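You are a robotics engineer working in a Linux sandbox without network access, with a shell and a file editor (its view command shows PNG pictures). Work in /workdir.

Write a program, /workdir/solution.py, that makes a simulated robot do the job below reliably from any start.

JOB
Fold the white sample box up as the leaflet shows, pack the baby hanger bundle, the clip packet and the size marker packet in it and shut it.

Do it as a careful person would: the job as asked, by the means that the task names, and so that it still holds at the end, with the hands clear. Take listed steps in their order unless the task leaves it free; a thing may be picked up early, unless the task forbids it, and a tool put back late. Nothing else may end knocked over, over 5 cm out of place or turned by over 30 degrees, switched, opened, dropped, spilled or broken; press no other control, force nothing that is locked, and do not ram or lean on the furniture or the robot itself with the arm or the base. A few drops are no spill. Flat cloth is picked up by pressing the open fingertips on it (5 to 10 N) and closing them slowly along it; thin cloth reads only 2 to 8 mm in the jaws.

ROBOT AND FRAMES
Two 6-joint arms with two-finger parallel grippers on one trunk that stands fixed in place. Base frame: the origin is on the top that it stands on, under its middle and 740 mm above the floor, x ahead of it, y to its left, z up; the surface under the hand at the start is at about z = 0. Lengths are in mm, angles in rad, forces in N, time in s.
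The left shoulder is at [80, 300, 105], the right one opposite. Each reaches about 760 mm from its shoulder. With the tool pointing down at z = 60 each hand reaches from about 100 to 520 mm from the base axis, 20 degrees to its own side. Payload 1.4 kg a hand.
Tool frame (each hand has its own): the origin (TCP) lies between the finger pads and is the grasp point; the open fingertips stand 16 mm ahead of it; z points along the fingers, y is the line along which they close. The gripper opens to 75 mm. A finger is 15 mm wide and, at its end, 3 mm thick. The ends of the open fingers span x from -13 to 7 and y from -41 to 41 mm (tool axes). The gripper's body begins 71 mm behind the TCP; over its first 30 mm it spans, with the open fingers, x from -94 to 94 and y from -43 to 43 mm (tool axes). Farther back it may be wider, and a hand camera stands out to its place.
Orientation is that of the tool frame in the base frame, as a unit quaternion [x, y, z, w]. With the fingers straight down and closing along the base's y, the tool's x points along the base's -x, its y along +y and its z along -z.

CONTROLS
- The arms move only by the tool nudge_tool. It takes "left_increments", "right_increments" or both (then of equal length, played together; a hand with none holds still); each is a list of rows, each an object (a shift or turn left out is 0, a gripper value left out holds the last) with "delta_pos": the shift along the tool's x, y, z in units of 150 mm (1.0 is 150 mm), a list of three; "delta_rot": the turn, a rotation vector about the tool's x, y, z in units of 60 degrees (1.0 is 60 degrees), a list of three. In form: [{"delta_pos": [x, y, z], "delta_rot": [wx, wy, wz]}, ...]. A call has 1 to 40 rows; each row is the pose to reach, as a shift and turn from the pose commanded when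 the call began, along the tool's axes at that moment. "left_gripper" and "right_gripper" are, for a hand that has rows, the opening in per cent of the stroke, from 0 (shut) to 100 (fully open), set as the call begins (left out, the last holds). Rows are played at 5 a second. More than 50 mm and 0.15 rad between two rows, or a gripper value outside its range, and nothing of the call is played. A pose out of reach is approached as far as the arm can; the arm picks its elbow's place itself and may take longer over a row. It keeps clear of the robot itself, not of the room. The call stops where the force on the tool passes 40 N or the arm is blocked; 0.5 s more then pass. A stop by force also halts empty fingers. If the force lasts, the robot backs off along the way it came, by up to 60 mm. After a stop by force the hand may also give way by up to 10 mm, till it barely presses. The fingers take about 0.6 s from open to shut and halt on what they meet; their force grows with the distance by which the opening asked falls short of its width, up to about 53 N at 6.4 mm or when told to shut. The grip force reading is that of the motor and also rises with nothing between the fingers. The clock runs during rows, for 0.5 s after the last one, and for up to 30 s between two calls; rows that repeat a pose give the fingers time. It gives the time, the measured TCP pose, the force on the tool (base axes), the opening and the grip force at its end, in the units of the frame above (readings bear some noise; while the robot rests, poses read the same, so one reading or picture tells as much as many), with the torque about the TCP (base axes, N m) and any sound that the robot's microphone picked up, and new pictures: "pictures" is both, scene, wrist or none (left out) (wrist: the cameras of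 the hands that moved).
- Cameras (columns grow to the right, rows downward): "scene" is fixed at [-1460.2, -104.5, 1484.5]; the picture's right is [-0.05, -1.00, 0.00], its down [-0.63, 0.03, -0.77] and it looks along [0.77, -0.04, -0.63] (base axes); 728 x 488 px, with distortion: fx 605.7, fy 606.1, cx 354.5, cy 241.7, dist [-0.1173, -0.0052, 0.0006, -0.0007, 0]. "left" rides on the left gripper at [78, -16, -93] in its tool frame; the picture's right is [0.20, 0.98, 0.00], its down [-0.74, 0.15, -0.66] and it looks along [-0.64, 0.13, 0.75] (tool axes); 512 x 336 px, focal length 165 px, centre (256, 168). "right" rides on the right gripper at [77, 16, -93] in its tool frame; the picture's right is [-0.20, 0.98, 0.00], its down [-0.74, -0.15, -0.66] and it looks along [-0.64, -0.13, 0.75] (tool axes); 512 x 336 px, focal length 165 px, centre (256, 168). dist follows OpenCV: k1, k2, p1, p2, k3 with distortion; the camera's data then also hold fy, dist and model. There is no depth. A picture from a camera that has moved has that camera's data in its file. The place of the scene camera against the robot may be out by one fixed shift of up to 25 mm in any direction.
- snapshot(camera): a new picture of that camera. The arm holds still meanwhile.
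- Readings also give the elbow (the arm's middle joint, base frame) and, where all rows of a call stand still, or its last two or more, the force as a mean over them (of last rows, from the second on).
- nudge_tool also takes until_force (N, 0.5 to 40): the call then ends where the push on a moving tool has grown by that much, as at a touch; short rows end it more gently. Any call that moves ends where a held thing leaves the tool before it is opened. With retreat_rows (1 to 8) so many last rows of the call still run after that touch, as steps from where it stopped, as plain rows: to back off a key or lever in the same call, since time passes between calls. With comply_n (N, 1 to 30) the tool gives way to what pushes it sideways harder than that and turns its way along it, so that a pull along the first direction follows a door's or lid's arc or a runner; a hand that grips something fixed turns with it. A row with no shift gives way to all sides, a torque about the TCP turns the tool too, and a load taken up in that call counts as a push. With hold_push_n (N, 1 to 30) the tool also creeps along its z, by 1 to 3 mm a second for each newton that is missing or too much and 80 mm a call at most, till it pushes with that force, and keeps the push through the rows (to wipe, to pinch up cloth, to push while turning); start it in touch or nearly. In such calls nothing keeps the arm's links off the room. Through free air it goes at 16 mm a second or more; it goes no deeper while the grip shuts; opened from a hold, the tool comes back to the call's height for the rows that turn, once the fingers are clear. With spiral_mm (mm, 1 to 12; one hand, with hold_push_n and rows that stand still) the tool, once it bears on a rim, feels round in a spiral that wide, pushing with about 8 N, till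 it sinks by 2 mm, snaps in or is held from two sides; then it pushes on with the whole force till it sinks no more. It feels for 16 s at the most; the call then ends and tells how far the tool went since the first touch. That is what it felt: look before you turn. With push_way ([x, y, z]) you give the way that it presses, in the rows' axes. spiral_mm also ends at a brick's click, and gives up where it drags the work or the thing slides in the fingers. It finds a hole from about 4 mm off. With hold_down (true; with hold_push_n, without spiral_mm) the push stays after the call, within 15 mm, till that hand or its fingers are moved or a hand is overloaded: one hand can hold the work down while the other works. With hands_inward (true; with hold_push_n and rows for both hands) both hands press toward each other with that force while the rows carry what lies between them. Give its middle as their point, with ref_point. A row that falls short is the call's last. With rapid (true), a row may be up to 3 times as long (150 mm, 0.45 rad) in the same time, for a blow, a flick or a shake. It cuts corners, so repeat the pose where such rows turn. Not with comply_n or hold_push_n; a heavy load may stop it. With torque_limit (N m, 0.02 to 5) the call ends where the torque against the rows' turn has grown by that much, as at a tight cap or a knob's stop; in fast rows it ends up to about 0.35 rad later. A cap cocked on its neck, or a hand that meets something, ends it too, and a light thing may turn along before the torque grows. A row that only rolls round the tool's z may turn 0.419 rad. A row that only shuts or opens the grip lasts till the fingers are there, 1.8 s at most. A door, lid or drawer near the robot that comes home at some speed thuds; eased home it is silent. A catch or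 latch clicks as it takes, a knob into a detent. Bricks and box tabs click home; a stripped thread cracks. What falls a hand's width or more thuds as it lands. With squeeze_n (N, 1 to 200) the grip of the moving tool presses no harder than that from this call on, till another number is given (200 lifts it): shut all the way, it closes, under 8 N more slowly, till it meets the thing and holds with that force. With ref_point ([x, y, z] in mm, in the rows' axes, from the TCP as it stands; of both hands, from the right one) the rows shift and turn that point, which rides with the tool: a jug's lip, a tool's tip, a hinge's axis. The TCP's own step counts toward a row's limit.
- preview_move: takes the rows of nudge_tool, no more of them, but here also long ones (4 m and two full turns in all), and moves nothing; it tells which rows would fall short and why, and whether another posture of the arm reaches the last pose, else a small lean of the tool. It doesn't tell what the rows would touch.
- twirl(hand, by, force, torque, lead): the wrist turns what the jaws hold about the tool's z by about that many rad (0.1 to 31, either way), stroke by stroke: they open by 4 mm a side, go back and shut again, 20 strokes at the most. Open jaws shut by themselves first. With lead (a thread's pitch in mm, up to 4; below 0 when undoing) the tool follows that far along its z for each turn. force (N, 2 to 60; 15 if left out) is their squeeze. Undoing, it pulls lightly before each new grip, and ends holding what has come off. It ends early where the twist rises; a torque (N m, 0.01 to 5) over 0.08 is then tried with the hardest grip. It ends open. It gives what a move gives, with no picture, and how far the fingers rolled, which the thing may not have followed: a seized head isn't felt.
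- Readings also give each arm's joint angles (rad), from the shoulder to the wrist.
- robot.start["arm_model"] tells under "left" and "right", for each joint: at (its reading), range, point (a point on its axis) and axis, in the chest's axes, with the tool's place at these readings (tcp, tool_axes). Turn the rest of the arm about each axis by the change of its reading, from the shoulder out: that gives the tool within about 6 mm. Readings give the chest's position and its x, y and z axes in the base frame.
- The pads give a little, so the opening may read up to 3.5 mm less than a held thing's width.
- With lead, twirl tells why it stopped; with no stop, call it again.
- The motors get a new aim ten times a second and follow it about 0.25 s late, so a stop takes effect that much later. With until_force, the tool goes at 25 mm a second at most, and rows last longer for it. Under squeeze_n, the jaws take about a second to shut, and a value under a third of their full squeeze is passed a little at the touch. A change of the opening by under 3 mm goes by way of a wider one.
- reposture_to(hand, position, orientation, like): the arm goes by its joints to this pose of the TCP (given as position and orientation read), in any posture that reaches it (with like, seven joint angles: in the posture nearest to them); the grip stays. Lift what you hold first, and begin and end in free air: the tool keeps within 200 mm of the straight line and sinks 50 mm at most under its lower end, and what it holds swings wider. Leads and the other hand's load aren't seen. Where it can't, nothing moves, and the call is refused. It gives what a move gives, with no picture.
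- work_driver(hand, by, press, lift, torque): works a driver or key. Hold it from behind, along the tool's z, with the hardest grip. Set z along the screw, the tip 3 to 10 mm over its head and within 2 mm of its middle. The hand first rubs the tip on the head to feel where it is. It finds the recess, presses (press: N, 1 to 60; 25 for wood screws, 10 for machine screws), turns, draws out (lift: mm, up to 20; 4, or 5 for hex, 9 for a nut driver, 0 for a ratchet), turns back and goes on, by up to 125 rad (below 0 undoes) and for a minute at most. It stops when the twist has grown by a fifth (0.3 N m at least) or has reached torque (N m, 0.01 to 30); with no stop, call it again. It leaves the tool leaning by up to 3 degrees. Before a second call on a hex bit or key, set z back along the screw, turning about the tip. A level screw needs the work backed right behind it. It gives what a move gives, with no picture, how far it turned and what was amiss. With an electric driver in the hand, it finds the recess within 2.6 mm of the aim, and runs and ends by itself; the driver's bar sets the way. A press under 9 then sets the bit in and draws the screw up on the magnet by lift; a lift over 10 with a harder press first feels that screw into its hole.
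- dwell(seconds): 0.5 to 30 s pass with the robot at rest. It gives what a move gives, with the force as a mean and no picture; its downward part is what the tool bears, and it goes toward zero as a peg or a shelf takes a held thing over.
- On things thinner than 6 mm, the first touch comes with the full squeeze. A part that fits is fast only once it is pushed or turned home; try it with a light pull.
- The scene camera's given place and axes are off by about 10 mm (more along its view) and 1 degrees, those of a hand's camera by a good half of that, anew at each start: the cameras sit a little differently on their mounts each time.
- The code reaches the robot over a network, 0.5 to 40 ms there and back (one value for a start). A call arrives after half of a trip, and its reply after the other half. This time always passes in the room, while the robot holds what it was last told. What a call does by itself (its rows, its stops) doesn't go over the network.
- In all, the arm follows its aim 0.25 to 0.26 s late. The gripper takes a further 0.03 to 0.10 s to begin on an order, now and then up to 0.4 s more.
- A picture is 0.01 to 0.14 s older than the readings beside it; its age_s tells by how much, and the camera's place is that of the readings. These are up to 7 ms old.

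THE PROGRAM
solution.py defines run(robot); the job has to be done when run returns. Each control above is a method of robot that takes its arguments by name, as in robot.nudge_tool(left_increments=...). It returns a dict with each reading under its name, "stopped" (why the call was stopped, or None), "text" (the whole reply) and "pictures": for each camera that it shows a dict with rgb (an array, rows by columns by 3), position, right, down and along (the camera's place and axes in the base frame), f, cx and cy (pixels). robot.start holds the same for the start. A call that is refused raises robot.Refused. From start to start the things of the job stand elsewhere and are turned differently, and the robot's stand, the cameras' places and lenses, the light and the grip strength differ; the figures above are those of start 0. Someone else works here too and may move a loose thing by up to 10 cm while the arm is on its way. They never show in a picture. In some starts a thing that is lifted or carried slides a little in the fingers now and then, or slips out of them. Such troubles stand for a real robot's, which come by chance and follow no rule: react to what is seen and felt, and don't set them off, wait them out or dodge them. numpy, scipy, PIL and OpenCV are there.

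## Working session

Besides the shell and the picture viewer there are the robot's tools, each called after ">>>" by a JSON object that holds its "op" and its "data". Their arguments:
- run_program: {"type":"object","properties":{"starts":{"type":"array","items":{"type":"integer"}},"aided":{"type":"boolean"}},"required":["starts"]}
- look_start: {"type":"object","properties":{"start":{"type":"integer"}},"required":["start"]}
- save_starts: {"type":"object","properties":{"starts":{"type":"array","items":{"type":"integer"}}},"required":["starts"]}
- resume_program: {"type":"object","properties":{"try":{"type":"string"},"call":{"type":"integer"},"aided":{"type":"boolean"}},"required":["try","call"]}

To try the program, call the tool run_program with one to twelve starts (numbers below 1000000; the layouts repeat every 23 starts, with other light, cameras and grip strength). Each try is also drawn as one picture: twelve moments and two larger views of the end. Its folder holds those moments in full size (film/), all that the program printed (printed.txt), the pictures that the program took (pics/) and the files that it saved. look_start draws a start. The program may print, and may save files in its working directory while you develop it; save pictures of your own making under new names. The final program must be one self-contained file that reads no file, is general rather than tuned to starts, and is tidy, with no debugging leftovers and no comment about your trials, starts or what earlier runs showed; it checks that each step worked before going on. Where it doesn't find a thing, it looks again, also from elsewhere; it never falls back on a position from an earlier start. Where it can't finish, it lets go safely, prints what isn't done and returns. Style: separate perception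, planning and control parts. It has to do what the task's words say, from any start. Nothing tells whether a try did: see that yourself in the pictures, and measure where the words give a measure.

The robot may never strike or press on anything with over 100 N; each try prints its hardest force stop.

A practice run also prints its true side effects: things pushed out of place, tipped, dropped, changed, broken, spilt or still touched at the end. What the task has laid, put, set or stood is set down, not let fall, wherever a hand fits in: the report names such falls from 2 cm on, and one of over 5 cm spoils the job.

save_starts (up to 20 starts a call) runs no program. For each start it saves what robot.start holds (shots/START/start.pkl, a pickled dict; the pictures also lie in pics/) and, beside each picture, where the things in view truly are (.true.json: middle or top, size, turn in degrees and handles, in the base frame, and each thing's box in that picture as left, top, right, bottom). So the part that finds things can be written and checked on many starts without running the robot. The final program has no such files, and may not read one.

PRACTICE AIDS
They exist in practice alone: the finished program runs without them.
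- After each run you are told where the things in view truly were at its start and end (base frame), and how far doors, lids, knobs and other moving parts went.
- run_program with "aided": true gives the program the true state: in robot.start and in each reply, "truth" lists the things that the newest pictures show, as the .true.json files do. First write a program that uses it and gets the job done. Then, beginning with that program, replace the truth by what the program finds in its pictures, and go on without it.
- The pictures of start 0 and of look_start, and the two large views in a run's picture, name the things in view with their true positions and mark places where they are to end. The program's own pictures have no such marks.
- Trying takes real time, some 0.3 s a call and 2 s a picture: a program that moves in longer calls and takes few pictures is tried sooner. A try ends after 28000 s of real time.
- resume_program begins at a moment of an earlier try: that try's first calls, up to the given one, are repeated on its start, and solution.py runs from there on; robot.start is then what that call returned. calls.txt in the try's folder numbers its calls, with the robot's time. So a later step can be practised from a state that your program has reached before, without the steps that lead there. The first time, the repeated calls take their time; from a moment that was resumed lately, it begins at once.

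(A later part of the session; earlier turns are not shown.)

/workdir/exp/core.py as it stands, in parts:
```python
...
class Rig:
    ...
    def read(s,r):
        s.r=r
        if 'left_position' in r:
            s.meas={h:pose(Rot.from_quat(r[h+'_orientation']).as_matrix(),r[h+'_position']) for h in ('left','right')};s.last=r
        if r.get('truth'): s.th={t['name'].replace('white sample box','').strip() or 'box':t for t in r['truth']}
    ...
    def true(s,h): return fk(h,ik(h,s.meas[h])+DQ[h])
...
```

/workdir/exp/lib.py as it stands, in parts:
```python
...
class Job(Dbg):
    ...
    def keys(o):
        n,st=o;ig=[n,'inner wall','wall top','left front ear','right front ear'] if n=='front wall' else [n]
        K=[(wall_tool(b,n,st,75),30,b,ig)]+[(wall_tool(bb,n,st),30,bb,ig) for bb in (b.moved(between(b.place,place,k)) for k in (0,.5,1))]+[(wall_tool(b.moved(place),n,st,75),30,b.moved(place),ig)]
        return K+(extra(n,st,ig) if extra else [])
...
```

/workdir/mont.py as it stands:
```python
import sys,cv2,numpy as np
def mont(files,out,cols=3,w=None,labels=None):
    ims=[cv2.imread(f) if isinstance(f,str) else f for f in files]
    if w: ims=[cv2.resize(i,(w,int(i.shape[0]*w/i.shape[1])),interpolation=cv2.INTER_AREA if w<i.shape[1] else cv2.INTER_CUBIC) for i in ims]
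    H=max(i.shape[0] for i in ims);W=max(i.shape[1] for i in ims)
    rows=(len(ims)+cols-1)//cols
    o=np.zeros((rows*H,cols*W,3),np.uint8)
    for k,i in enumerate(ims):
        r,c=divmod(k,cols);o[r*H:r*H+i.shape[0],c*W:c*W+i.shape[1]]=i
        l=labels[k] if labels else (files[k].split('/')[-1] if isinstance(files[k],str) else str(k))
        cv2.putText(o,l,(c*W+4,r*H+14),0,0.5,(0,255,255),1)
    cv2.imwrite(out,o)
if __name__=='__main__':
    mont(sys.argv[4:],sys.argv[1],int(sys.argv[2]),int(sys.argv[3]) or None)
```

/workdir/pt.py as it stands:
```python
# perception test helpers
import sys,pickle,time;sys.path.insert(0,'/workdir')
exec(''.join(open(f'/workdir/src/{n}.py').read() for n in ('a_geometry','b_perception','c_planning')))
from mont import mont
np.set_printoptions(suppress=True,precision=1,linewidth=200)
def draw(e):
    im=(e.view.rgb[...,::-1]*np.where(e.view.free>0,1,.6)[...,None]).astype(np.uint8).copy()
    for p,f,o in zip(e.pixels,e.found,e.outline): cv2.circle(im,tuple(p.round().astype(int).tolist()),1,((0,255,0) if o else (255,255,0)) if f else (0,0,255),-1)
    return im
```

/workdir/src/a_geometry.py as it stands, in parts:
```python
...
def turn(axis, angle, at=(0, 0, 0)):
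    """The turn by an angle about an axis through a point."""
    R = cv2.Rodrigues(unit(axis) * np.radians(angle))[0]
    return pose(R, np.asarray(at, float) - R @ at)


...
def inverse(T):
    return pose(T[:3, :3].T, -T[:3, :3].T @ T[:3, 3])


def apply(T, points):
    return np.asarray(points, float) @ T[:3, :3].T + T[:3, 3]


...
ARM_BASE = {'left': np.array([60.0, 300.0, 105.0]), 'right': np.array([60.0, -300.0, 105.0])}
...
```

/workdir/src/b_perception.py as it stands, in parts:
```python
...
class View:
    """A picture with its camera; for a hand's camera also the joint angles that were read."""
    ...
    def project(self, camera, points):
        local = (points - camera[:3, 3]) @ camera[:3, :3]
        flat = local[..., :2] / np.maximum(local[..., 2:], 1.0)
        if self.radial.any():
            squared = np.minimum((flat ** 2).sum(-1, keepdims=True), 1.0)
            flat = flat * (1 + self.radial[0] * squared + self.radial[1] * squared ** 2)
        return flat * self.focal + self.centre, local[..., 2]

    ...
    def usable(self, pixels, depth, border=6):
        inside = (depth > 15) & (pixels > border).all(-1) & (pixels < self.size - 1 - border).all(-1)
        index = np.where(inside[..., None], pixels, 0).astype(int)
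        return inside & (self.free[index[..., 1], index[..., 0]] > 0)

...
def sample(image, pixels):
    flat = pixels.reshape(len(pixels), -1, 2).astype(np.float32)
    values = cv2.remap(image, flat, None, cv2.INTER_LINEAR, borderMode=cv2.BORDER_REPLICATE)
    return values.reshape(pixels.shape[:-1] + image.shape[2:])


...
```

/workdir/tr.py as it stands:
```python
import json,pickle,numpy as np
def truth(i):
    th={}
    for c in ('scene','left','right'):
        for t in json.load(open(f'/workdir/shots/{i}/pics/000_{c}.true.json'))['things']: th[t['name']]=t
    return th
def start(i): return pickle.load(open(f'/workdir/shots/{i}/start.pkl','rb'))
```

>>> {"op": "resume_program", "data": {"try": "052_start12", "call": 469, "aided": true}}

```text
start 12: the program ran to its end; ended at 1098 s after 36 calls; force stops 0; side effects: samples flap is still touched; samples back is still touched; picture: runs/055_start12/film.png
truly, at the start (base frame, mm): white sample box middle [320.0, -315.0, 2.0], turned 53.0 degrees; baby hanger bundle middle [210.0, 102.0, 8.0], turned 49.0 degrees; white sample box inside top [319.0, -314.0, 3.0], turned 53.0 degrees; clip packet middle [310.0, 314.0, 9.0], turned -21.0 degrees; size marker packet middle [537.0, -549.0, 9.0], turned -139.0 degrees; white sample box right side middle [405.0, -203.0, 2.0], turned to 0.0 degrees (shut 90.0, open 0.0); white sample box front wall middle [417.0, -388.0, 2.0], turned to -0.0 degrees (shut 90.0, open 0.0); white sample box right front ear middle [499.0, -274.0, 2.0], turned to -0.0 degrees (shut 90.0, open 0.0); white sample box wall top middle [443.0, -408.0, 2.0], turned to -0.0 degrees (shut 90.0, open 0.0); white sample box inner wall middle [468.0, -427.0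, 2.0], turned to -0.0 degrees (shut 90.0, open 0.0); white sample box back wall middle [224.0, -242.0, 2.0], turned to -0.0 degrees (shut 90.0, open 0.0); white sample box right back ear middle [311.0, -132.0, 2.0], turned to 0.0 degrees (shut 90.0, open 0.0); leaflet middle [572.0, -137.0, 133.0], turned -34.0 degrees; white sample box left side middle [236.0, -427.0, 2.0], turned to 0.0 degrees (shut 90.0, open 0.0); white sample box left front ear middle [330.0, -498.0, 2.0], turned to -0.0 degrees (shut 90.0, open 0.0); white sample box left back ear middle [142.0, -356.0, 2.0], turned to 0.0 degrees (shut 90.0, open 0.0)
truly, at the end (base frame, mm): white sample box middle [289.0, -283.0, 2.0], turned 35.0 degrees; baby hanger bundle middle [210.0, 102.0, 8.0], turned 49.0 degrees; white sample box inside top [289.0, -281.0, 3.0], turned 35.0 degrees; clip packet middle [310.0, 314.0, 9.0], turned -21.0 degrees; size marker packet middle [559.0, -602.0, 9.0], turned -133.0 degrees; white sample box back wall middle [230.0, -197.0, 28.0], turned to 64.2 degrees (shut 90.0, open 0.0); white sample box wall top middle [340.0, -355.0, 60.0], turned to 82.6 degrees (shut 90.0, open 0.0); white sample box inner wall middle [338.0, -352.0, 32.0], turned to 96.6 degrees (shut 90.0, open 0.0); white sample box left front ear middle [272.0, -402.0, 31.0], turned to 89.6 degrees (shut 90.0, open 0.0); white sample box front wall middle [342.0, -358.0, 31.0], turned to 89.6 degrees (shut 90.0, open 0.0); white sample box left back ear middle [171.0, -256.0, 31.0], turned to 87.7 degrees (shut 90.0, open 0.0); white sample box left side middle [197.0, -346.0, 31.0], turned to 89.1 degrees (shut 90.0, open 0.0); white sample box right back ear middle [307.0, -162.0, 31.0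], turned to 87.7 degrees (shut 90.0, open 0.0); white sample box lid middle [248.0, -223.0, 129.0], turned to 56.1 degrees (shut 90.0, open 0.0); white sample box left lid wing middle [174.0, -300.0, 120.0], turned to 94.7 degrees (shut 90.0, open 0.0); white sample box lid flap middle [281.0, -271.0, 183.0], turned to 112.7 degrees (shut 90.0, open 0.0)
truly, parts that move: white sample box right side turns from 90 (shut) to 0 (open) degrees: 0 at the start, 0 to 89.1 on the way, 89.1 at the end; white sample box front wall turns from 90 (shut) to 0 (open) degrees: -0 at the start, -0 to 89.7 on the way, 89.6 at the end; white sample box right front ear turns from 90 (shut) to 0 (open) degrees: -0 at the start, -0 to -0 on the way, -0 at the end; white sample box wall top turns from 90 (shut) to 0 (open) degrees: -0 at the start, -0 to 85.4 on the way, 82.6 at the end; white sample box inner wall turns from 90 (shut) to 0 (open) degrees: -0 at the start, -0 to 96.6 on the way, 96.6 at the end; white sample box back wall turns from 90 (shut) to 0 (open) degrees: -0 at the start, -0 to 90.4 on the way, 64.2 at the end; white sample box right back ear turns from 90 (shut) to 0 (open) degrees: 0 at the start, 0 to 90 on the way, 87.7 at the end; white sample box left side turns from 90 (shut) to 0 (open) degrees: 0 at the start, 0 to 89.1 on the way, 89.1 at the end
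lbe=88 bw=66
    F [-0.   1.5  1. ]
481 lid80 tip[18 121 244] e[-1 0 1]0d F[1 6 -4] M[-9 0 6] g0.0/38  l=6 bw=78
    F [-0.   0.9  1. ]
482 lid92 tip[19 71 248] e[-1 -1 5]1d F[1 7 -4] M[-7 6 7] g0.0/39  l=7 lbe=90 bw=88
    F [0.  0.3 0.6]
483 lid104 tip[18 34 242] e[-2 -1 7]1d F[2 8 -4] M[-3 5 10] g0.0/39  l=16 bw=90
    F [-0.  -0.  -0.1]
484 lid112 tip[18 9 233] e[-2 -2 7]1d F[1 9 -4] M[-12 5 9] g0.0/38  l=24
    F [ 0.  -0.2 -0.8]
485 lid118 tip[19 -7 221] e[-1 0 5]1d F[1 8 -2] M[2 5 7] g0.0/39  l=31
    F [ 0.  -0.1 -1.3]
487 away tip[-29 -200 70] e[1 -3 -4]0d F[1 5 -1] M[1 7 -6] g30.3/0  wt=83 rbe=90
488 lid127 tip[18 -32 204] e[-2 -2 5]1d F[2 10 -2] M[-6 4 9] g0.0/39  l=40
    F [-0.   0.1 -1.7]
489 lid135 tip[18 -57 175] e[-1 -1 -4]0d F[1 9 -2] M[-5 6 10] g0.0/39 [274 -272 2]34 l=52
    F [-0.   0.3 -1.3]
490 a tip[-33 -207 70] e[1 -2 -4]0d F[1 5 -2] M[-2 8 -8] g30.3/0  
  best right (-35, -20, 30, -10, 12) 0.2 m [18 21 25 12 19] c [36 18 17 47 12]
491 above tip[-26 -98 166] e[0 -2 -5]1d F[-3 3 -3] M[-5 -5 7] g0.1/38  
492 on tip[-30 -95 137] e[-3 1 -5]1d F[-1 -4 4] M[7 4 3] g0.1/39 [273 -270 2]34 t=66 l=55
493 off tip[14 -50 196] e[-2 -5 -6]0d F[-2 -10 4] M[2 -2 -8] g0.0/39 [268 -260 2]35 t=61
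  best left (-15, 58, 0, 0) 0.0 m [55 52] c [28 16]
495 stop tip[-19 95 37] e[-1 5 -3]1d F[3 9 -1] M[-9 4 10] g69.9/0 [273 -265 2]34 t=68 l=54
496 a148 tip[-30 -103 129] e[0 -3 -5]1d F[0 4 -3] M[-6 2 -6] g0.1/39 [275 -268 2]34 bw=87 t=64 l=43
    F [0.  0.  2.9]
497 a158 tip[-35 -86 94] e[-3 1 -7]1d F[1 0 4] M[26 22 -2] g0.1/39 [288 -286 2]35 bw=66 lbe=88 rbe=88 l=54 t=76
    F [0.  0.  1.8]
498 a158 t72 tip[-33 -74 94] e[-1 2 -1]1d F[1 -1 4] M[8 5 8] g0.1/39 [288 -285 2]35 l=53
    F [-0.  -0.5  2.6] dy 5.4
499 a158 t86 tip[-32 -66 89] e[-1 4 -1]1d F[0 2 0] M[3 0 3] g0.1/39  
    F [ 0.  -1.3  3.5] dy 5.2
500 a158 t100 tip[-31 -64 88] e[2 -1 2]1d F[-1 5 0] M[0 2 0] g0.1/38 [289 -284 2]35 bw=68 l=51 t=70
    F [ 0.  -0.9  2.3] dy 5.0
501 a158 t112 tip[-30 -57 87] e[2 0 2]1d F[1 -7 4] M[19 10 12] g0.1/39  bw=66 t=75
    F [-0.  -0.7  1. ] dy 4.9
502 a158 t112 tip[-31 -56 85] e[2 1 0]1d F[1 -5 3] M[25 17 9] g0.1/39  t=78
    F [-0.  -0.9  1.1] dy 4.9
503 a164 t108 tip[-33 -58 71] e[1 4 3]2d F[-1 -1 6] M[34 14 5] g0.1/39 [290 -283 2]35 bw=64 l=56 t=93
    F [-0.  -1.  -0.6] dy 6.5
504 a170 t104 tip[-31 -65 50] e[2 -2 0]1d F[0 1 4] M[32 4 4] g0.1/39 [289 -283 2]35 t=113
    F [-0.  -0.7 -0.6] dy 6.7
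505 b tip[-31 -65 50] e[2 -2 0]1d F[0 1 4] M[32 4 4] g0.1/39
```

```bash
cd /workdir
cat exp/e2.py exp/e3.py | head -40; python3 -c "
import pickle
L=pickle.load(open('runs/012_start12/log.pkl','rb'));print(len(L));print([list(e['pics']) for e in L][20:]);print(L[0].keys())"; cat start0/pics/000_left.json | head -c 600; python3 -c "
from tr import *
for k in ('baby hanger bundle','clip packet','size marker packet','white sample box inside'): print(truth(12).get(k))"
```

```text
def facing(h,p,yaw=0,out=0,side=0):
    a=np.arctan2(p[1]-(300 if h=='left' else -300),p[0]-60)
    return pose(rot(Z,a)@rot(Y,-rad(out))@rot(X,rad(side))@rot(Z,rad(yaw))@DOWN,p)
def run(robot):
    g=Rig(robot);h='right';B=g.box();rs=np.random.RandomState(1);k=0
    L=g.th.get('leaflet')
    while k<26:
        p=app(B,(rs.uniform(-140,60),rs.uniform(-120,60),rs.uniform(55,140)))
        T=facing(h,p,rs.uniform(-105,105),rs.uniform(-10,35),rs.uniform(-40,30))
        if min(margin(h,between(g.cmd[h],T,t)) for t in np.linspace(.1,1,10))<0.03 or np.hypot(*(app(T,(-45,0,-165))[:2]-(60,-300)))<170 or app(inv(B),app(T,(-45,0,-165)))[0]>130: continue
        k+=1;g.go(h,T,hold=3,pictures='wrist',grip=[75,75,40,0][k%4]);g.keep('survey');g.log[-1]['cmd']=T
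    g.keep()
def run(robot):
    g=Rig(robot);h='right';g.snap('scene')
    def at(th,r,n=0): return B@shift(-111.5,0,1.5)@turn(Y,rad(th-90))@shift(-n,0,r)@pose(rot(Z,-np.pi/2)@DOWN)@TIP
    for th in (70,90,110,130,145):
        B=g.box();now=g.th['left side']['now'];t0=max(33,now);out=-B[:3,0]
        if now<30:
            A=shift(z=-4)@at(t0,34)
            g.mv(h,shift(*(out*45+Z*20))@A,grip=24,squeeze_n=200);g.mv(h,shift(*(out*45))@A);g.tell('low')
            g.mv(h,A,v=40);g.tell('in');g.mv(h,at(t0,25),v=40);g.tell('in')
        else:
            g.mv(h,at(t0,25),w=.4);g.tell('in')
        g.mv(h,at(t0,25),grip=0,hold=4);g.tell('shut')
        for t in np.linspace(t0,th,4)[1:]:
            g.mv(h,at(t,23),w=0.4);g.tell(f'at {t:.0f}')
        g.mv(h,[at(u,25) for u in np.linspace(th,th-35,4)[1:]],w=0.4,hold=1);g.tell('back')
        g.mv(h,g.aim[h],grip=24,hold=2,pictures='both');g.tell('open')
        g.read(robot.dwell(seconds=4));g.tell('wait')
27
[['right'], ['right'], ['right'], ['right'], ['right'], ['right'], ['right']]
dict_keys(['tag', 'pics', 'truth', 'meas', 'last', 'cmd'])
{"position": [321.6, 277.5, 207.6], "right": [-0.2104, 0.9775, -0.0097], "down": [0.742, 0.1661, 0.6495], "along": [0.6365, 0.1294, -0.7603], "f": 164.8, "cx": 256.0, "cy": 168.0, "age_s": 0.052}{'name': 'baby hanger bundle', 'centre': [210.0, 102.0, 8.0], 'size': [180.0, 89.0, 17.0], 'yaw': 49.0, 'tilt': 0, 'foot_top_z': [0.0, 17.0]}
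{'name': 'clip packet', 'centre': [310.0, 314.0, 9.0], 'size': [85.0, 45.0, 17.0], 'yaw': -21.0, 'tilt': 0, 'foot_top_z': [0.0, 17.0]}
{'name': 'size marker packet', 'centre': [537.0, -549.0, 9.0], 'size': [70.0, 40.0, 17.0], 'yaw': -139.0, 'tilt': 0, 'foot_top_z': [0.0, 17.0], 'box': [124, 187, 163, 212]}
{'name': 'white sample box inside', 'top': [319.0, -314.0, 3.0], 'size': [196.0, 146.0], 'yaw': 53.0}
```

```bash
cd /workdir && ext(){ python3 - "$1" "$2" <<'E'
import sys,re
s=open(f'runs/{sys.argv[1]}_start12/solution.py').read()
i=s.rindex('def '+sys.argv[2]+'(');m=re.search(r'\n(def |Job\.|class )',s[i+5:]);print(s[i:i+5+m.start()] if m else s[i:])
E
}; ext 032 prebend; ext 035 front_wall; ext 036 roll_over; for r in 032 033 035 036; do echo "== $r"; ext $r main; done; grep -v '^   F' runs/032_start12/printed.txt | cut -c1-125 | head -34
```

```text
def prebend(s,h):
    b=s.see();C=b.crease('inner wall');L=56;ig=['inner wall','wall top'];A=s.arms[h]
    keys=lambda st:[(shift(z=18)@st.tool(C,-6,1.5,-3,75),75,b,ig),(st.tool(C,-6,1.5,-3,75),75,b,ig,(-Z*22,st.inner(75)))]+[(st.tool(C,0,1.5,t,L),L,b,ig,(-Z*22,st.inner(L))) for t in (35,45,55,62)]+[(st.holding(C,92,58),30,b,ig)]
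    st=s.choose(h,[Style(a,l,f) for a in range(-40,41,10) for l in (-10,0,10) for f in (0,1)],keys)
    t=s.lift_flap(h,'inner wall',st,C,L,6,(62,62,55,55,55),8)
    s.move(h,st.tool(C,0,1.5,28,3),spin=25,push=(-Z*15,FINGERTIP),hold=15);s.tell('deep',h)
    s.move(h,st.tool(C,0,1.5,-4,3),spin=35,push=(-Z*5,FINGERTIP));s.tell('back',h)
    s.grip(h,70,squeeze_n=200,hold=1);s.move(h,st.holding(C,92,58));s.tell('out',h)
def front_wall(s,h,r=24):
    b=s.see();ig=['inner wall','wall top','front wall'];A=s.arms[h];c0,c2,c3=[b.angles[n] for n in ig[::-1]]
    def held(st,c1,a,r=r):
        bb=b.folded({'front wall':c1});return st.holding(bb.crease('inner wall'),a-c1-c2,r)
    a0=c0+c2+c3;plan=[(c,a0+(142-a0)*k/5) for k,c in enumerate(np.linspace(c0,90,6)[1:],1)]
    keys=lambda st:[(held(st,c0,a0,62),50,b,ig),(held(st,c0,a0),50,b,ig)]+[(held(st,c,a),3,b,ig) for c,a in plan]+[(held(st,48,112,62),20,b,ig)]
    st=s.choose(h,[Style(a,l,f) for a in range(-40,41,10) for l in (-10,0,10) for f in (0,1)],keys)
    s.travel(h,held(st,c0,a0,62),60);s.move(h,held(st,c0,a0),speed=60);s.tell('at',h);s.grip(h,0,hold=3);s.tell('grip',h);F=np.zeros(3)
    for c,a in plan:
        F=s.follow(h,held(st,c,a),F,speed=50,spin=25,limit=6);s.tell('up',h);print('   F',b.place[:3,:3].T@F)
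    s.grip(h,0,push=(F,FINGERTIP),hold=30);s.tell('held',h)
    s.move(h,[held(st,68,126),held(st,48,112)],speed=50);s.tell('rest',h);s.grip(h,24,hold=1);s.move(h,held(st,48,112,62));s.tell('out',h)
    return st
def roll_over(s,h,op=50):
    b=s.see();C=b.crease('front wall');A=s.arms[h];ig=['inner wall','wall top','front wall']
    def T(o,c1,c2,c3,d,k,off=1.5):
        P=b.folded({'front wall':c1,'wall top':c2,'inner wall':c3}).panel('inner wall');p=apply(inverse(C)@P,(0,d,-off))
        return o[0].tool(C,p[1]+3*max(0,sind(c1+c2+c3)),p[2],o[1]*k,op)
    c1,c2,c3=(b.angles['front wall'],b.angles['wall top'],b.angles['inner wall'])
    plan=[(c,c2+k/2,c3+4*k,17+k,k/5) for k,c in enumerate(np.linspace(c1,90,6)[1:],1)]+[(90,12,78,25,1),(90,13,93,28,1),(90,15,105,31,1)]
    keys=lambda o:[(T(o,c1,c2,c3,17,0,18),op,b,ig)]+[(T(o,*p),op,b,ig) for p in plan]+[(o[0].tool(C,-8.5,22,0,10),10,b,ig)]
    o=s.choose(h,[(Style(a,l,f),t) for a in (0,) for l in (-10,0,10) for f in (0,1) for t in (-15,-10,-5)],keys,pen=lambda o:abs(o[0].lean)*.02+o[1]*.1);st=o[0]
    s.travel(h,T(o,c1,c2,c3,17,0,18),op);s.tell('at',h);F=np.zeros(3)
    for p in plan:
        F=s.follow(h,T(o,*p),F,st.inner(op),speed=50,hold=1,limit=14);s.tell('push',h);print('   F',b.place[:3,:3].T@F)
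    for w,z,k in ((31,48,.8),(26,41,.6),(21,35,.4),(16,30,.2),(10,27,0)):
        F=s.follow(h,st.tool(C,1.5-w,z,o[1]*k,w),F,st.inner(w),speed=25,opening=w if w>10 else 0,hold=2,limit=16);s.tell('pinch',h);print('   F',b.place[:3,:3].T@F)
    s.grip(h,30);s.tell('open',h);s.move(h,shift(z=60)@A.aim);s.tell('out',h)
== 032
def main(robot):
    g=Job(robot);g.setup(prev='031_start12');h='right';A=g.arms[h];g.move(h,shift(z=45)@A.aim);g.resync(h);g.snap('right');b=g.see();g.tell('s')
    g.fold_ear(h,'left front ear',b.angles['left front ear'],hold=20)
    g.tell('ears');g.front_wall(h);g.tell('fw');g.roll_over(h);g.snap('right');g.tell('end')

== 033
def main(robot):
    g=Job(robot);g.setup(prev='032_start12');h='right';A=g.arms[h];g.resync(h);g.snap('right');b=g.see();g.tell('s');g.tell('left','left')
    g.break_front(h,TOP);g.tell('left','left');g.roll_over(h);g.snap('right');g.tell('end')
TOP=48

== 035
def main(robot):
    g=Job(robot);g.setup(prev='033_start12',at=10);h='right';A=g.arms[h];g.resync(h);g.arms['left'].restart();g.snap('right');b=g.see();g.tell('s')
    g.move('left',shift(z=30)@g.arms['left'].aim);g.pin('left',[(50,240),(80,200),(0,240),(80,280)],25)
    g.front_wall(h);g.roll_over(h);g.tell('left','left');g.snap('right');g.tell('end')

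== 036
def main(robot):
    g=Job(robot);g.setup(prev='035_start12',at=11);h='right';A=g.arms[h];g.resync(h);g.arms['left'].restart();g.snap('right');b=g.see();g.tell('s')
    g.move('left',shift(z=30)@g.arms['left'].aim);g.pin('left',[(50,240),(80,200),(0,240),(80,280)],25)
    g.roll_over(h);g.tell('left','left');g.snap('right');g.tell('end')

5 s tip[-85 -109 74] e[0 0 0]0d F[1 0 0] M[-3 0 3] g20 [312 -401 2]46 lfe=60 iw=68 ls=88 wt=10 rbe=-15 rfe=84 rs=86 lbe=-24
  choose right (90, 0, 12, 148) cost 0.0 margin 15 clear 26 own 127
7 at tip[-72 -109 29] e[0 2 0]1d F[0 -1 2] M[5 5 5] g52  
8 grip tip[-68 -102 29] e[0 -3 0]1d F[-2 -7 2] M[-1 2 5] g2 [314 -404 2]46 lfe=71
9 over tip[-87 -50 29] e[2 -5 1]2d F[1 -7 3] M[39 8 -21] g2 [313 -403 2]47 t1 lfe=147
12 out tip[-67 -97 71] e[-2 -6 0]1d F[0 0 -2] M[-3 5 -3] g20 [312 -404 2]46 lfe=83
12 ears tip[-67 -97 71] e[-2 -6 0]1d F[0 0 -2] M[-3 5 -3] g20  
  choose right (s-10 l0 f0) cost 0.0 margin 12 clear 18 own 24
14 at tip[8 -156 29] e[-1 2 1]0d F[0 7 -2] M[-6 5 -2] g74 [312 -403 2]46 
15 grip tip[8 -158 31] e[-1 0 3]0d F[0 8 0] M[-5 8 -7] g2  iw=74 wt=12
16 up tip[10 -147 42] e[-5 1 -8]2d F[-1 -6 0] M[4 -25 12] g2 [306 -402 6]45 t2 iw=86 wt=14 fw=4 bw=2
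17 up tip[10 -138 67] e[-5 -2 -3]1d F[-1 -7 2] M[-4 -19 18] g2 [300 -397 17]45 t8 iw=90 wt=15 fw=7 l=3 bw=4
18 up tip[11 -137 61] e[-3 15 -18]5d F[0 -5 1] M[12 -11 13] g2 [272 -371 15]46 t6 iw=94 fw=9
19 up tip[9 -132 63] e[-3 15 -18]5d F[-1 -5 2] M[7 -9 18] g2 [258 -358 16]47 t7 iw=100 wt=17 fw=11
20 held tip[10 -132 63] e[-2 15 -18]5d F[0 -6 0] M[13 -11 22] g2  
21 rest tip[9 -151 70] e[1 -4 0]1d F[0 5 -2] M[-4 1 -4] g2 [305 -395 19]46 t8 iw=75 wt=12 fw=4
23 out tip[9 -144 106] e[1 -2 -2]0d F[-1 0 -3] M[-8 5 2] g20 [304 -393 2]46 l=-0 iw=68 wt=11 fw=-0 bw=0
23 fw tip[9 -144 106] e[1 -2 -2]0d F[-1 0 -3] M[-8 5 2] g20  
  choose right (s0 l10 f1) cost 0.3 margin 8 clear 23 own 166
24 at tip[0 -214 38] e[0 3 0]1d F[1 1 0] M[-11 4 3] g64  
25 push tip[0 -171 86] e[-1 -13 -2]3d F[0 -9 1] M[-11 -5 7] g63 [300 -390 22]46 t10 iw=92 wt=15 l=5 fw=6 bw=5
26 push tip[-1 -124 87] e[-1 7 -2]2d F[1 -7 2] M[-8 6 7] g64 [301 -390 2]46 l=0 iw=68 fw=-1 wt=10 bw=-0 ls=85
27 push tip[-2 -101 84] e[-2 7 1]2d F[1 -7 2] M[2 1 8] g64  
28 push tip[0 -88 72] e[0 0 0]1d F[2 -5 1] M[8 1 8] g64  
29 push tip[0 -87 62] e[0 -1 1]0d F[1 -5 1] M[5 -2 8] g64  
30 push tip[0 -87 55] e[0 1 2]1d F[0 -1 2] M[1 0 8] g64  
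31 pinch tip[0 -74 45] e[0 1 -3]1d F[1 -6 0] M[7 6 5] g44  
32 pinch tip[-1 -79 42] e[-1 0 2]1d F[0 1 1] M[3 -3 -2] g37  
33 pinch tip[0 -82 32] e[-1 1 0]1d F[0 1 3] M[6 0 -6] g28  
34 pinch tip[-1 -85 25] e[-1 2 0]0d F[0 2 0] M[8 -1 -9] g20  
35 pinch tip[1 -94 25] e[1 -1 2]1d F[0 6 -2] M[4 0 -6] g0  
36 open tip[1 -94 25] e[1 -2 2]1d F[0 4 0] M[7 1 -8] g30  
37 out tip[0 -94 81] e[0 -2 -3]1d F[1 1 -3] M[-6 1 0] g30  
38 end tip[0 -94 81] e[0 -2 -3]1d F[1 1 -3] M[-6 1 0] g30  
```

```bash
cd /workdir && for r in 033 035 036 037 042 046; do echo "== $r"; cut -c1-125 runs/${r}_start12/printed.txt | grep -v '^   F' | head -$([ $r = 033 ] && echo 14 || echo 16); done
```

```text
== 033
4 s tip[1 -90 85] e[0 0 0]0d F[1 -3 2] M[5 2 2] g30 [301 -390 2]46 iw=68 lfe=83 rfe=84 wt=10 rbe=-15 ls=85 rs=87 lbe=-24
4 left tip[47 232 13] e[0 0 0]0d F[0 1 0] M[1 -3 -2] g0  
  choose right (s20 l0 f1) cost 0.4 margin 9 clear 11 own 20
6 in tip[-26 -121 3] e[-6 12 -9]3d F[0 -6 -1] M[6 1 7] g75  iw=72
7 at tip[-24 -120 0] e[-5 8 -2]2d F[1 -6 4] M[16 1 5] g75 [296 -386 2]46 iw=73
8 press tip[-24 -120 -1] e[-4 8 -4]1d F[0 -3 21] M[91 -7 -1] g75  fw=1
9 pinch tip[-24 -120 -1] e[-4 9 -4]1d F[-1 0 21] M[78 -8 -1] g74  wt=13 iw=76
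10 roll tip[-24 -115 7] e[-5 15 -8]3d F[-1 -1 23] M[87 -16 6] g72  fw=21 wt=15
11 roll tip[-25 -117 15] e[-4 11 -8]2d F[-1 0 17] M[51 -15 -1] g62 [294 -383 2]46 fw=32
12 roll tip[-26 -111 21] e[-5 9 -6]2d F[0 4 18] M[63 -36 -16] g62  fw=47 wt=17
13 creep tip[-26 -111 22] e[-5 9 -5]1d F[0 2 17] M[51 -27 -9] g61  
14 back tip[-25 -125 14] e[-4 -3 -1]2d F[0 1 7] M[10 0 -7] g55 [299 -387 2]46 fw=24 wt=14
16 out tip[-20 -159 94] e[0 -4 -1]2d F[-1 7 -2] M[-8 -1 -4] g75  iw=68 wt=11 fw=20
16 left tip[46 228 13] e[0 0 0]0d F[0 1 0] M[-1 -1 0] g0  
== 035
4 s tip[-22 -153 97] e[0 0 0]0d F[0 2 0] M[-1 3 -4] g75 [299 -387 2]46 fw=20 wt=11 iw=68 lfe=83 rfe=84 rbe=-15 ls=85 rs=87 lb
  choose left ((50, 240), 15, 0) cost 0.0 margin 25 clear 24 own 161
8 pin tip[52 246 8] e[2 6 5]1d F[1 0 23] M[14 -4 -7] g0  
  choose right (s0 l0 f1) cost 0.0 margin 20 clear 21 own 31
10 at tip[-1 -146 44] e[-1 2 -5]1d F[0 0 2] M[8 -3 0] g60  
11 grip tip[-1 -151 42] e[-1 -2 -6]1d F[1 0 2] M[4 8 -11] g2  
12 up tip[1 -142 59] e[1 -4 -2]1d F[2 -5 2] M[3 25 -5] g2 [299 -387 6]46 t2 iw=66 fw=28 bw=2
13 up tip[1 -131 76] e[1 -7 4]1d F[1 -5 1] M[5 1 11] g2 [299 -387 11]46 t5 fw=35 l=2 bw=3
14 up tip[1 -117 87] e[1 -10 8]2d F[2 -6 2] M[5 20 4] g2 [299 -387 14]46 t6 iw=63 fw=46
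15 up tip[1 -94 87] e[1 -5 5]1d F[1 -7 2] M[-3 2 16] g2 [299 -387 9]46 t4 iw=50 fw=70 l=1 lfe=87 rfe=87 rs=86
16 up tip[0 -72 82] e[0 -1 1]1d F[3 -6 2] M[-2 29 -18] g2 [299 -387 6]46 t3 iw=40 wt=8 fw=90 lfe=90 rfe=90
17 held tip[0 -72 82] e[0 -1 1]0d F[3 -6 1] M[-3 16 2] g2  
18 rest tip[0 -128 68] e[0 -3 -5]0d F[-2 3 -2] M[-11 -3 -8] g2 [299 -387 3]46 t1 iw=56 fw=47 lfe=85 rfe=86 bw=1
20 out tip[2 -115 104] e[2 -5 -4]1d F[-1 1 -2] M[-4 -6 9] g24 [299 -387 2]46 
  choose right (s0 l10 f1) cost 0.5 margin 5 clear 23 own 160
21 at tip[1 -173 86] e[1 -1 -8]1d F[-2 8 -5] M[-3 2 -3] g64  
== 036
4 s tip[0 -110 105] e[0 0 0]0d F[0 0 0] M[6 3 3] g24 [299 -387 2]46 iw=55 wt=8 fw=48 lfe=84 rfe=86 rbe=-15 ls=86 rs=86 lbe=-2
  choose left ((50, 240), 15, 0) cost 0.0 margin 25 clear 24 own 161
8 pin tip[54 248 5] e[4 8 2]2d F[-1 1 26] M[11 -17 3] g0  
  choose right ((s0 l10 f1), -5) cost 0.1 margin 10 clear 23 own 160
9 at tip[0 -173 70] e[0 0 -2]0d F[0 7 -2] M[-3 4 -5] g50  
10 push tip[0 -151 67] e[0 -5 -5]1d F[1 -8 2] M[4 2 7] g50  wt=10 iw=61 fw=55
11 push tip[0 -133 74] e[0 -1 0]1d F[1 -8 2] M[-6 3 4] g50  iw=67 fw=62 lfe=86
12 push tip[0 -120 74] e[0 -1 0]0d F[0 -7 2] M[-7 3 5] g50  iw=69 fw=71 lfe=87 rfe=87
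13 push tip[-1 -106 73] e[-1 0 1]1d F[1 -7 2] M[-1 2 5] g50  wt=12 iw=74 fw=77
14 push tip[-1 -93 67] e[-1 1 0]0d F[2 -7 2] M[5 5 7] g50  wt=13 iw=81 fw=82 lfe=88 rfe=88
15 push tip[0 -89 66] e[0 1 0]1d F[1 -7 2] M[5 3 10] g50  iw=84
16 push tip[0 -86 60] e[0 1 2]1d F[0 -7 3] M[6 8 6] g50  wt=14 iw=90 fw=83
17 push tip[0 -84 51] e[0 3 1]1d F[0 -5 5] M[9 6 7] g50  wt=16 iw=99 fw=85
18 pinch tip[-1 -81 50] e[-1 -3 1]1d F[0 -6 5] M[12 -2 5] g31  iw=106 fw=86
19 pinch tip[-1 -81 46] e[-1 -1 4]1d F[0 -4 5] M[11 0 6] g26  iw=116 fw=89
20 pinch tip[-1 -83 42] e[-1 0 6]1d F[0 -4 7] M[7 -2 5] g21  wt=20 iw=125 fw=90 lfe=90 rfe=90
== 037
266 s tip[-1 -86 40] e[-1 2 11]1d F[-1 -1 19] M[29 -3 -1] g12/34 [299 -387 2]46 wt=40 iw=125 fw=90 lfe=90 rfe=90 ls=87 rbe=-1
267 more tip[-1 -88 37] e[-1 0 8]1d F[-1 2 19] M[3 -14 9] g8/50  wt=57 iw=122
268 down tip[-3 -79 9] e[-2 2 -10]1d F[0 -6 1] M[-1 -4 5] g24/2  iw=120 wt=43
269 pinch tip[-4 -87 8] e[-3 1 -7]1d F[-2 6 2] M[-37 6 6] g8/48  iw=122 wt=57 bw=-1
270 press tip[-4 -88 7] e[-4 0 -8]2d F[-1 5 17] M[-45 -11 8] g8/49 [299 -387 2]46 t1 l=2
271 open tip[-4 -83 2] e[-4 4 -13]3d F[-1 3 -2] M[-1 -1 5] g24/1 [299 -387 2]46 iw=117 wt=48 l=0 bw=-0
273 end tip[-4 -77 69] e[-4 16 -16]5d F[0 7 -10] M[-85 8 11] g26/17 [295 -383 45]46 t16 wt=46 l=18 bw=-2
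== 042
266 s tip[-1 -86 40] e[-1 2 11]1d F[-1 -1 19] M[29 -3 -1] g12.4/34 [299 -387 2]46 wt=39 iw=125 fw=90 lfe=90 rfe=90 ls=87 rbe=
flip 1
268 down tip[-4 -80 24] e[6 1 -3]2d F[-1 6 -1] M[-1 -11 7] g24.2/2  wt=32
269 lean tip[-18 -81 27] e[18 2 -7]5d F[-1 4 -1] M[4 -19 -1] g24.0/3 [294 -390 2]45 wt=30
270 close tip[-22 -87 27] e[15 3 -4]4d F[1 6 1] M[5 -19 -16] g13.0/9 [293 -390 2]45 iw=123 wt=48
271 z20 tip[-26 -86 22] e[10 3 0]2d F[4 1 5] M[13 -20 -16] g12.9/6 [293 -391 2]45 wt=50
272 z10 tip[-26 -87 20] e[10 2 9]2d F[5 0 14] M[1 -97 -2] g12.6/4  iw=121 wt=53
274 F10 tip[-27 -86 21] e[9 3 3]2d F[3 4 9] M[-13 -98 1] g12.6/4  
275 F18 tip[-26 -86 20] e[9 3 2]2d F[1 6 16] M[-15 -186 7] g12.6/4  iw=120 wt=54
276 F26 tip[-27 -86 18] e[9 3 1]2d F[2 4 24] M[-14 -267 7] g12.5/3  iw=119 wt=56
277 F32 tip[-28 -84 14] e[8 5 -4]2d F[2 5 28] M[-16 -301 22] g12.6/4  iw=107 wt=70 ls=88 rs=88
279 off tip[-27 -87 21] e[9 2 -5]2d F[3 4 -2] M[-8 -23 5] g12.4/3  iw=112 wt=64
280 open tip[-33 -83 25] e[3 6 -2]2d F[1 3 -1] M[1 -8 -8] g30.3/0  iw=106 fw=89 wt=51
== 046
292 s tip[-34 -83 26] e[2 6 -1]1d F[1 3 -2] M[-2 -12 -11] g39.9/0 [293 -391 2]45 iw=99 fw=88 wt=52 rfe=89 ls=88 rbe=-15 rs=88
293 shut tip[-35 -87 28] e[0 1 2]0d F[-2 4 1] M[-6 2 3] g9.0/10 [293 -391 3]45 t1 iw=120 fw=90 wt=59
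      [90.5, 58.9, 120.3]
294 on tip[-34 -88 25] e[1 1 6]0d F[1 0 6] M[9 -11 4] g8.9/10 [293 -391 2]45 
295 F18 tip[-36 -86 22] e[-1 2 3]1d F[-1 1 24] M[-7 -250 16] g9.0/10  iw=117 wt=62
      [90.3, 62.4, 117.2]
296 F26 tip[-36 -85 19] e[-1 3 -1]1d F[0 0 29] M[-9 -315 26] g8.9/12  iw=111 wt=70
      [90.0, 69.5, 110.6]
297 F32 tip[-36 -85 18] e[-1 3 -2]1d F[0 0 33] M[-18 -363 32] g9.3/13  iw=103 wt=77
      [90.0, 77.0, 103.3]
  SOUND heard: click, click
298 creep tip[-36 -85 17] e[-1 3 -2]1d F[0 0 35] M[-6 -384 12] g9.3/12  iw=100 wt=80
      [90.0, 80.1, 100.3]
299 10.2 tip[-36 -85 16] e[-1 3 -3]1d F[0 0 34] M[-9 -385 11] g10.3/0  iw=91 wt=89
      [89.6, 89.4, 91.0]
300 off tip[-34 -87 28] e[1 1 -1]1d F[-1 2 -2] M[-8 2 4] g10.3/0  wt=88
```

```bash
cd /workdir && ls runs/0{22,23,27,31,32,33,35,36,46,47,48,51}_start12/pics/*right.png 2>/dev/null | tr '\n' ' '; python3 mont.py v/a.png 3 0 $(for r in 023 032 033 035 036 042; do ls runs/${r}_start12/pics/*right.png | tail -1; done)
```

```text
runs/022_start12/pics/000_right.png runs/023_start12/pics/075_right.png runs/027_start12/pics/077_right.png runs/027_start12/pics/111_right.png runs/027_start12/pics/155_right.png runs/032_start12/pics/222_right.png runs/032_start12/pics/257_right.png runs/033_start12/pics/261_right.png runs/033_start12/pics/291_right.png runs/035_start12/pics/279_right.png runs/035_start12/pics/313_right.png runs/036_start12/pics/299_right.png runs/036_start12/pics/320_right.png 
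```

View /workdir/v/a.png

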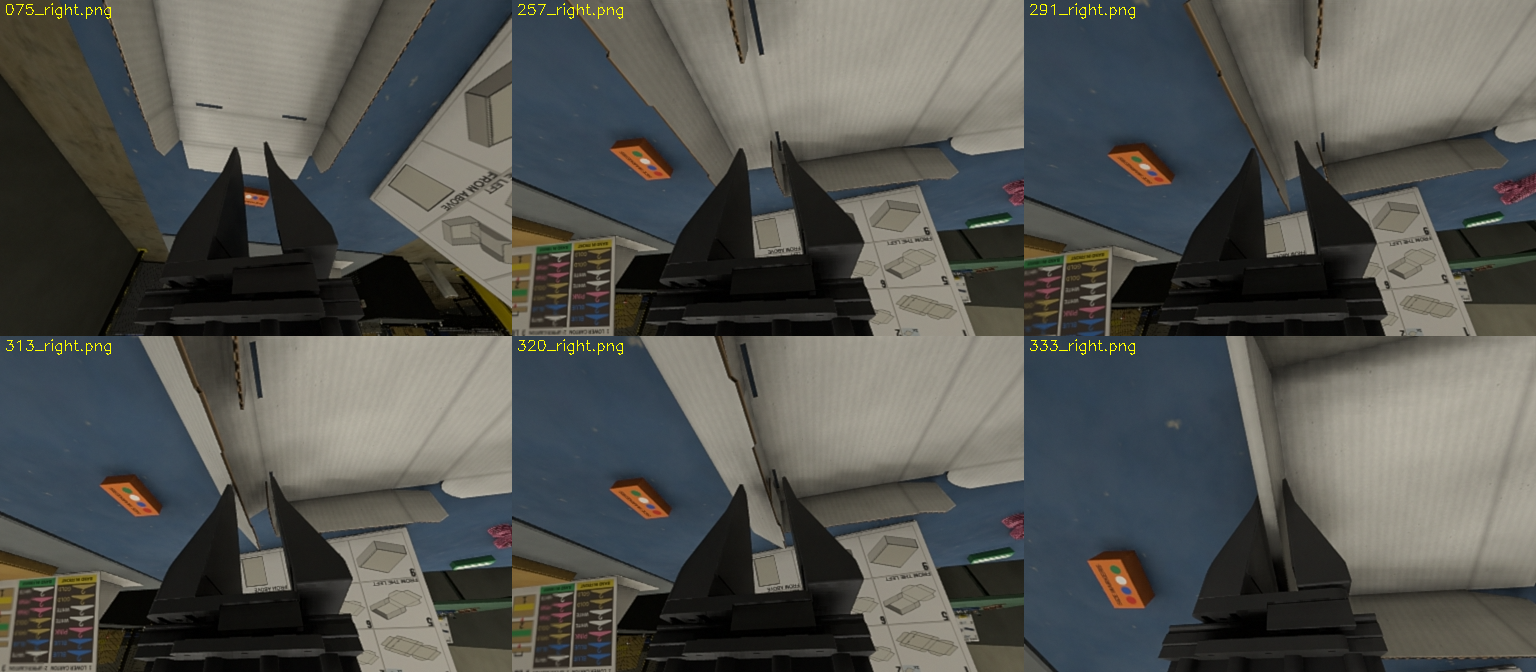

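```bash
cd /workdir && cat > p9.py <<'E'
exec(open('/workdir/pt.py').read())
from tr import *
U=turn(Z,43)
for i in range(23):
    t=truth(i);s=start(i);v=View(s['pictures']['scene'])
    g=np.stack(np.meshgrid(np.arange(300,900,50),np.arange(-450,-100,3),[0],indexing='ij'),-1)[:,:,0];p,d=v.project(v.given,apply(inverse(U),g));c=sample(v.rgb,p);blue=(c[...,2]>1.35*c[...,0]+3)&v.usable(p,d)
    e=[g[k,np.argmax(blue[k]&np.roll(blue[k],-3)),1] for k in range(len(g)) if blue[k].any()]
    o=f'{i:2d} cam{tuple(int(x) for x in apply(U,v.given[:3,3]))} edge{int(np.median(e)) if e else 0}'
    for n,h in (('white sample box','right'),('size marker packet','right'),('baby hanger bundle','left'),('clip packet','left'),('leaflet','right')):
        if n not in t: o+=' -';continue
        c=np.array(t[n]['centre']);r=c[:2]-ARM_BASE[h][:2];uvp=apply(U,c)
        o+=f" | {uvp[0]:.0f},{uvp[1]:.0f},{t[n]['yaw']:.0f}"+(f" d{np.hypot(*r):.0f} a{(t[n]['yaw']-np.degrees(np.arctan2(r[1],r[0]))+90)%180-90:.0f}" if 'packet' in n or 'hanger' in n else '')
    print(o)
E
python3 p9.py; python3 - <<'E'
import sys;sys.path.insert(0,'/workdir')
from tr import *
import cv2,json
from mont import mont
C=[]
for i in range(40):
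  for c in ('left','right','scene'):
    for t in json.load(open(f'/workdir/shots/{i}/pics/000_{c}.true.json'))['things']:
        if 'box' in t and any(k in t['name'] for k in ('hanger','clip')): b=t['box'];C.append(((b[2]-b[0])*(b[3]-b[1]),t['name'],i,c,b))
ims=[];lab=[]
for n,k in (('hanger',5),('clip',3)):
  for a,_,i,c,b in sorted([x for x in C if n in x[1]],reverse=True)[:2*k:2]:
    im=cv2.imread(f'/workdir/shots/{i}/pics/000_{c}.png');x,y=(b[0]+b[2])//2,(b[1]+b[3])//2;r=max(b[2]-b[0],b[3]-b[1])//2+10
    im=cv2.copyMakeBorder(im,r,r,r,r,0)[y:y+2*r,x:x+2*r];ims.append(cv2.resize(im,(340,340),interpolation=cv2.INTER_CUBIC));lab.append(f'{i}{c}')
mont(ims,'/workdir/v/a.png',4,labels=lab)
E
```

```text
 0 cam(-996, -1072, 1484) edge-300 | 478,-157,54 | 761,-80,-163 d522 a49 | 39,176,105 d217 a-9 | 319,404,-92 d501 a-66 -
 1 cam(-363, -386, 701) edge-240 | 448,-91,43 | 848,-56,-58 d612 a-27 | -9,196,-178 d165 a68 | 35,464,121 d282 a-62 | 461,271,-37
 2 cam(272, -412, 1399) edge-349 | 486,-68,74 | 795,44,-92 d590 a-71 | 125,204,11 d291 a65 | 118,403,-122 d313 a74 | 539,281,-52
 3 cam(-167, -347, 793) edge-450 | 550,-23,46 | 838,-103,106 d595 a-38 | 153,273,16 d314 a57 | 178,427,-69 d378 a-52 | 489,286,-46
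 4 cam(-303, -299, 687) edge-360 | 513,-108,65 | 704,130,-46 d550 a-37 | 52,333,139 d225 a-17 | 259,449,27 d460 a46 | 408,250,-45
 5 cam(-434, -313, 437) edge-450 | 559,-133,41 | 795,56,-106 d595 a-86 | 66,337,-120 d239 a84 | 256,406,-154 d441 a50 -
 6 cam(-447, -383, 1023) edge-276 | 422,-85,-144 | 759,145,5 d604 a16 | 109,150,66 d292 a-49 | 115,338,-73 d287 a-46 | 421,254,-44
 7 cam(1213, -468, 355) edge-337 | 523,-98,57 | 824,-100,42 d580 a77 | 38,176,-14 d216 a52 | 209,437,-97 d410 a-80 -
 8 cam(1139, -578, 324) edge-273 | 473,-87,28 | 892,4,91 d669 a-62 | 16,317,-35 d186 a-10 | 250,404,-157 d435 a47 | 553,249,-44
 9 cam(-74, -238, 853) edge-249 | 401,9,37 | 667,194,-112 d560 a69 | -26,196,-147 d149 a-79 | 110,424,-100 d316 a-88 | 391,329,-45
10 cam(250, -331, 1112) edge0 | 476,-140,31 | 850,-166,96 d602 a-42 | 69,283,177 d231 a34 | 414,412,-81 d595 a-53 -
11 cam(-416, -501, 997) edge-288 | 481,-60,40 | 864,-37,117 d632 a-33 | 63,224,-9 d227 a43 | 102,446,74 d322 a82 | 500,325,-48
12 cam(1262, -317, 348) edge-256 | 449,-12,53 | 767,-35,-139 d538 a69 | 84,218,49 d248 a-78 | 13,441,-21 d250 a-24 | 512,290,-34
13 cam(1061, -387, 673) edge-316 | 481,-83,64 | 769,72,32 d578 a49 | 62,170,67 d240 a-48 | 26,356,-54 d210 a-38 | 458,267,-30
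14 cam(1876, -1118, 1304) edge-297 | 525,-120,25 | 815,-31,110 d586 a-42 | 54,261,-60 d214 a-17 | 113,104,-155 d315 a-82 -
15 cam(549, -407, 1411) edge-258 | 431,-96,30 | 744,-135,115 d497 a-27 | 59,218,-97 d224 a-43 | 185,441,-116 d390 a79 | 518,313,-46
16 cam(-25, -666, 647) edge-297 | 482,-114,55 | 847,-106,32 d603 a68 | 111,247,54 d272 a-80 | 211,450,-64 d417 a-48 -
17 cam(-165, -425, 1252) edge-321 | 468,-128,56 | 771,20,41 d559 a63 | 176,179,47 d346 a-76 | 201,357,-124 d375 a84 -
18 cam(1669, -392, 1054) edge-255 | 446,-6,74 | 696,155,149 d558 a-25 | 83,217,174 d248 a47 | 127,444,-93 d342 a-83 | 495,327,-41
19 cam(-401, -528, 1104) edge-258 | 528,-62,54 | 830,-69,-87 d591 a-55 | -40,175,-141 d148 a-63 | 94,449,-84 d317 a-77 | 410,314,-43
20 cam(1152, -290, 817) edge-307 | 468,-82,41 | 912,13,-82 d691 a-55 | 12,191,-159 d186 a86 | 215,318,-149 d380 a65 | 549,296,-29
21 cam(-629, -360, 885) edge-252 | 433,-24,43 | 711,-19,155 d489 a-1 | -25,188,38 d153 a-71 | 24,416,57 d241 a60 | 445,300,-47
22 cam(1002, -576, 684) edge-450 | 495,-63,65 | 764,-160,173 d516 a34 | 87,315,139 d253 a-10 | -93,388,-28 d145 a-47 | 471,247,-42
```

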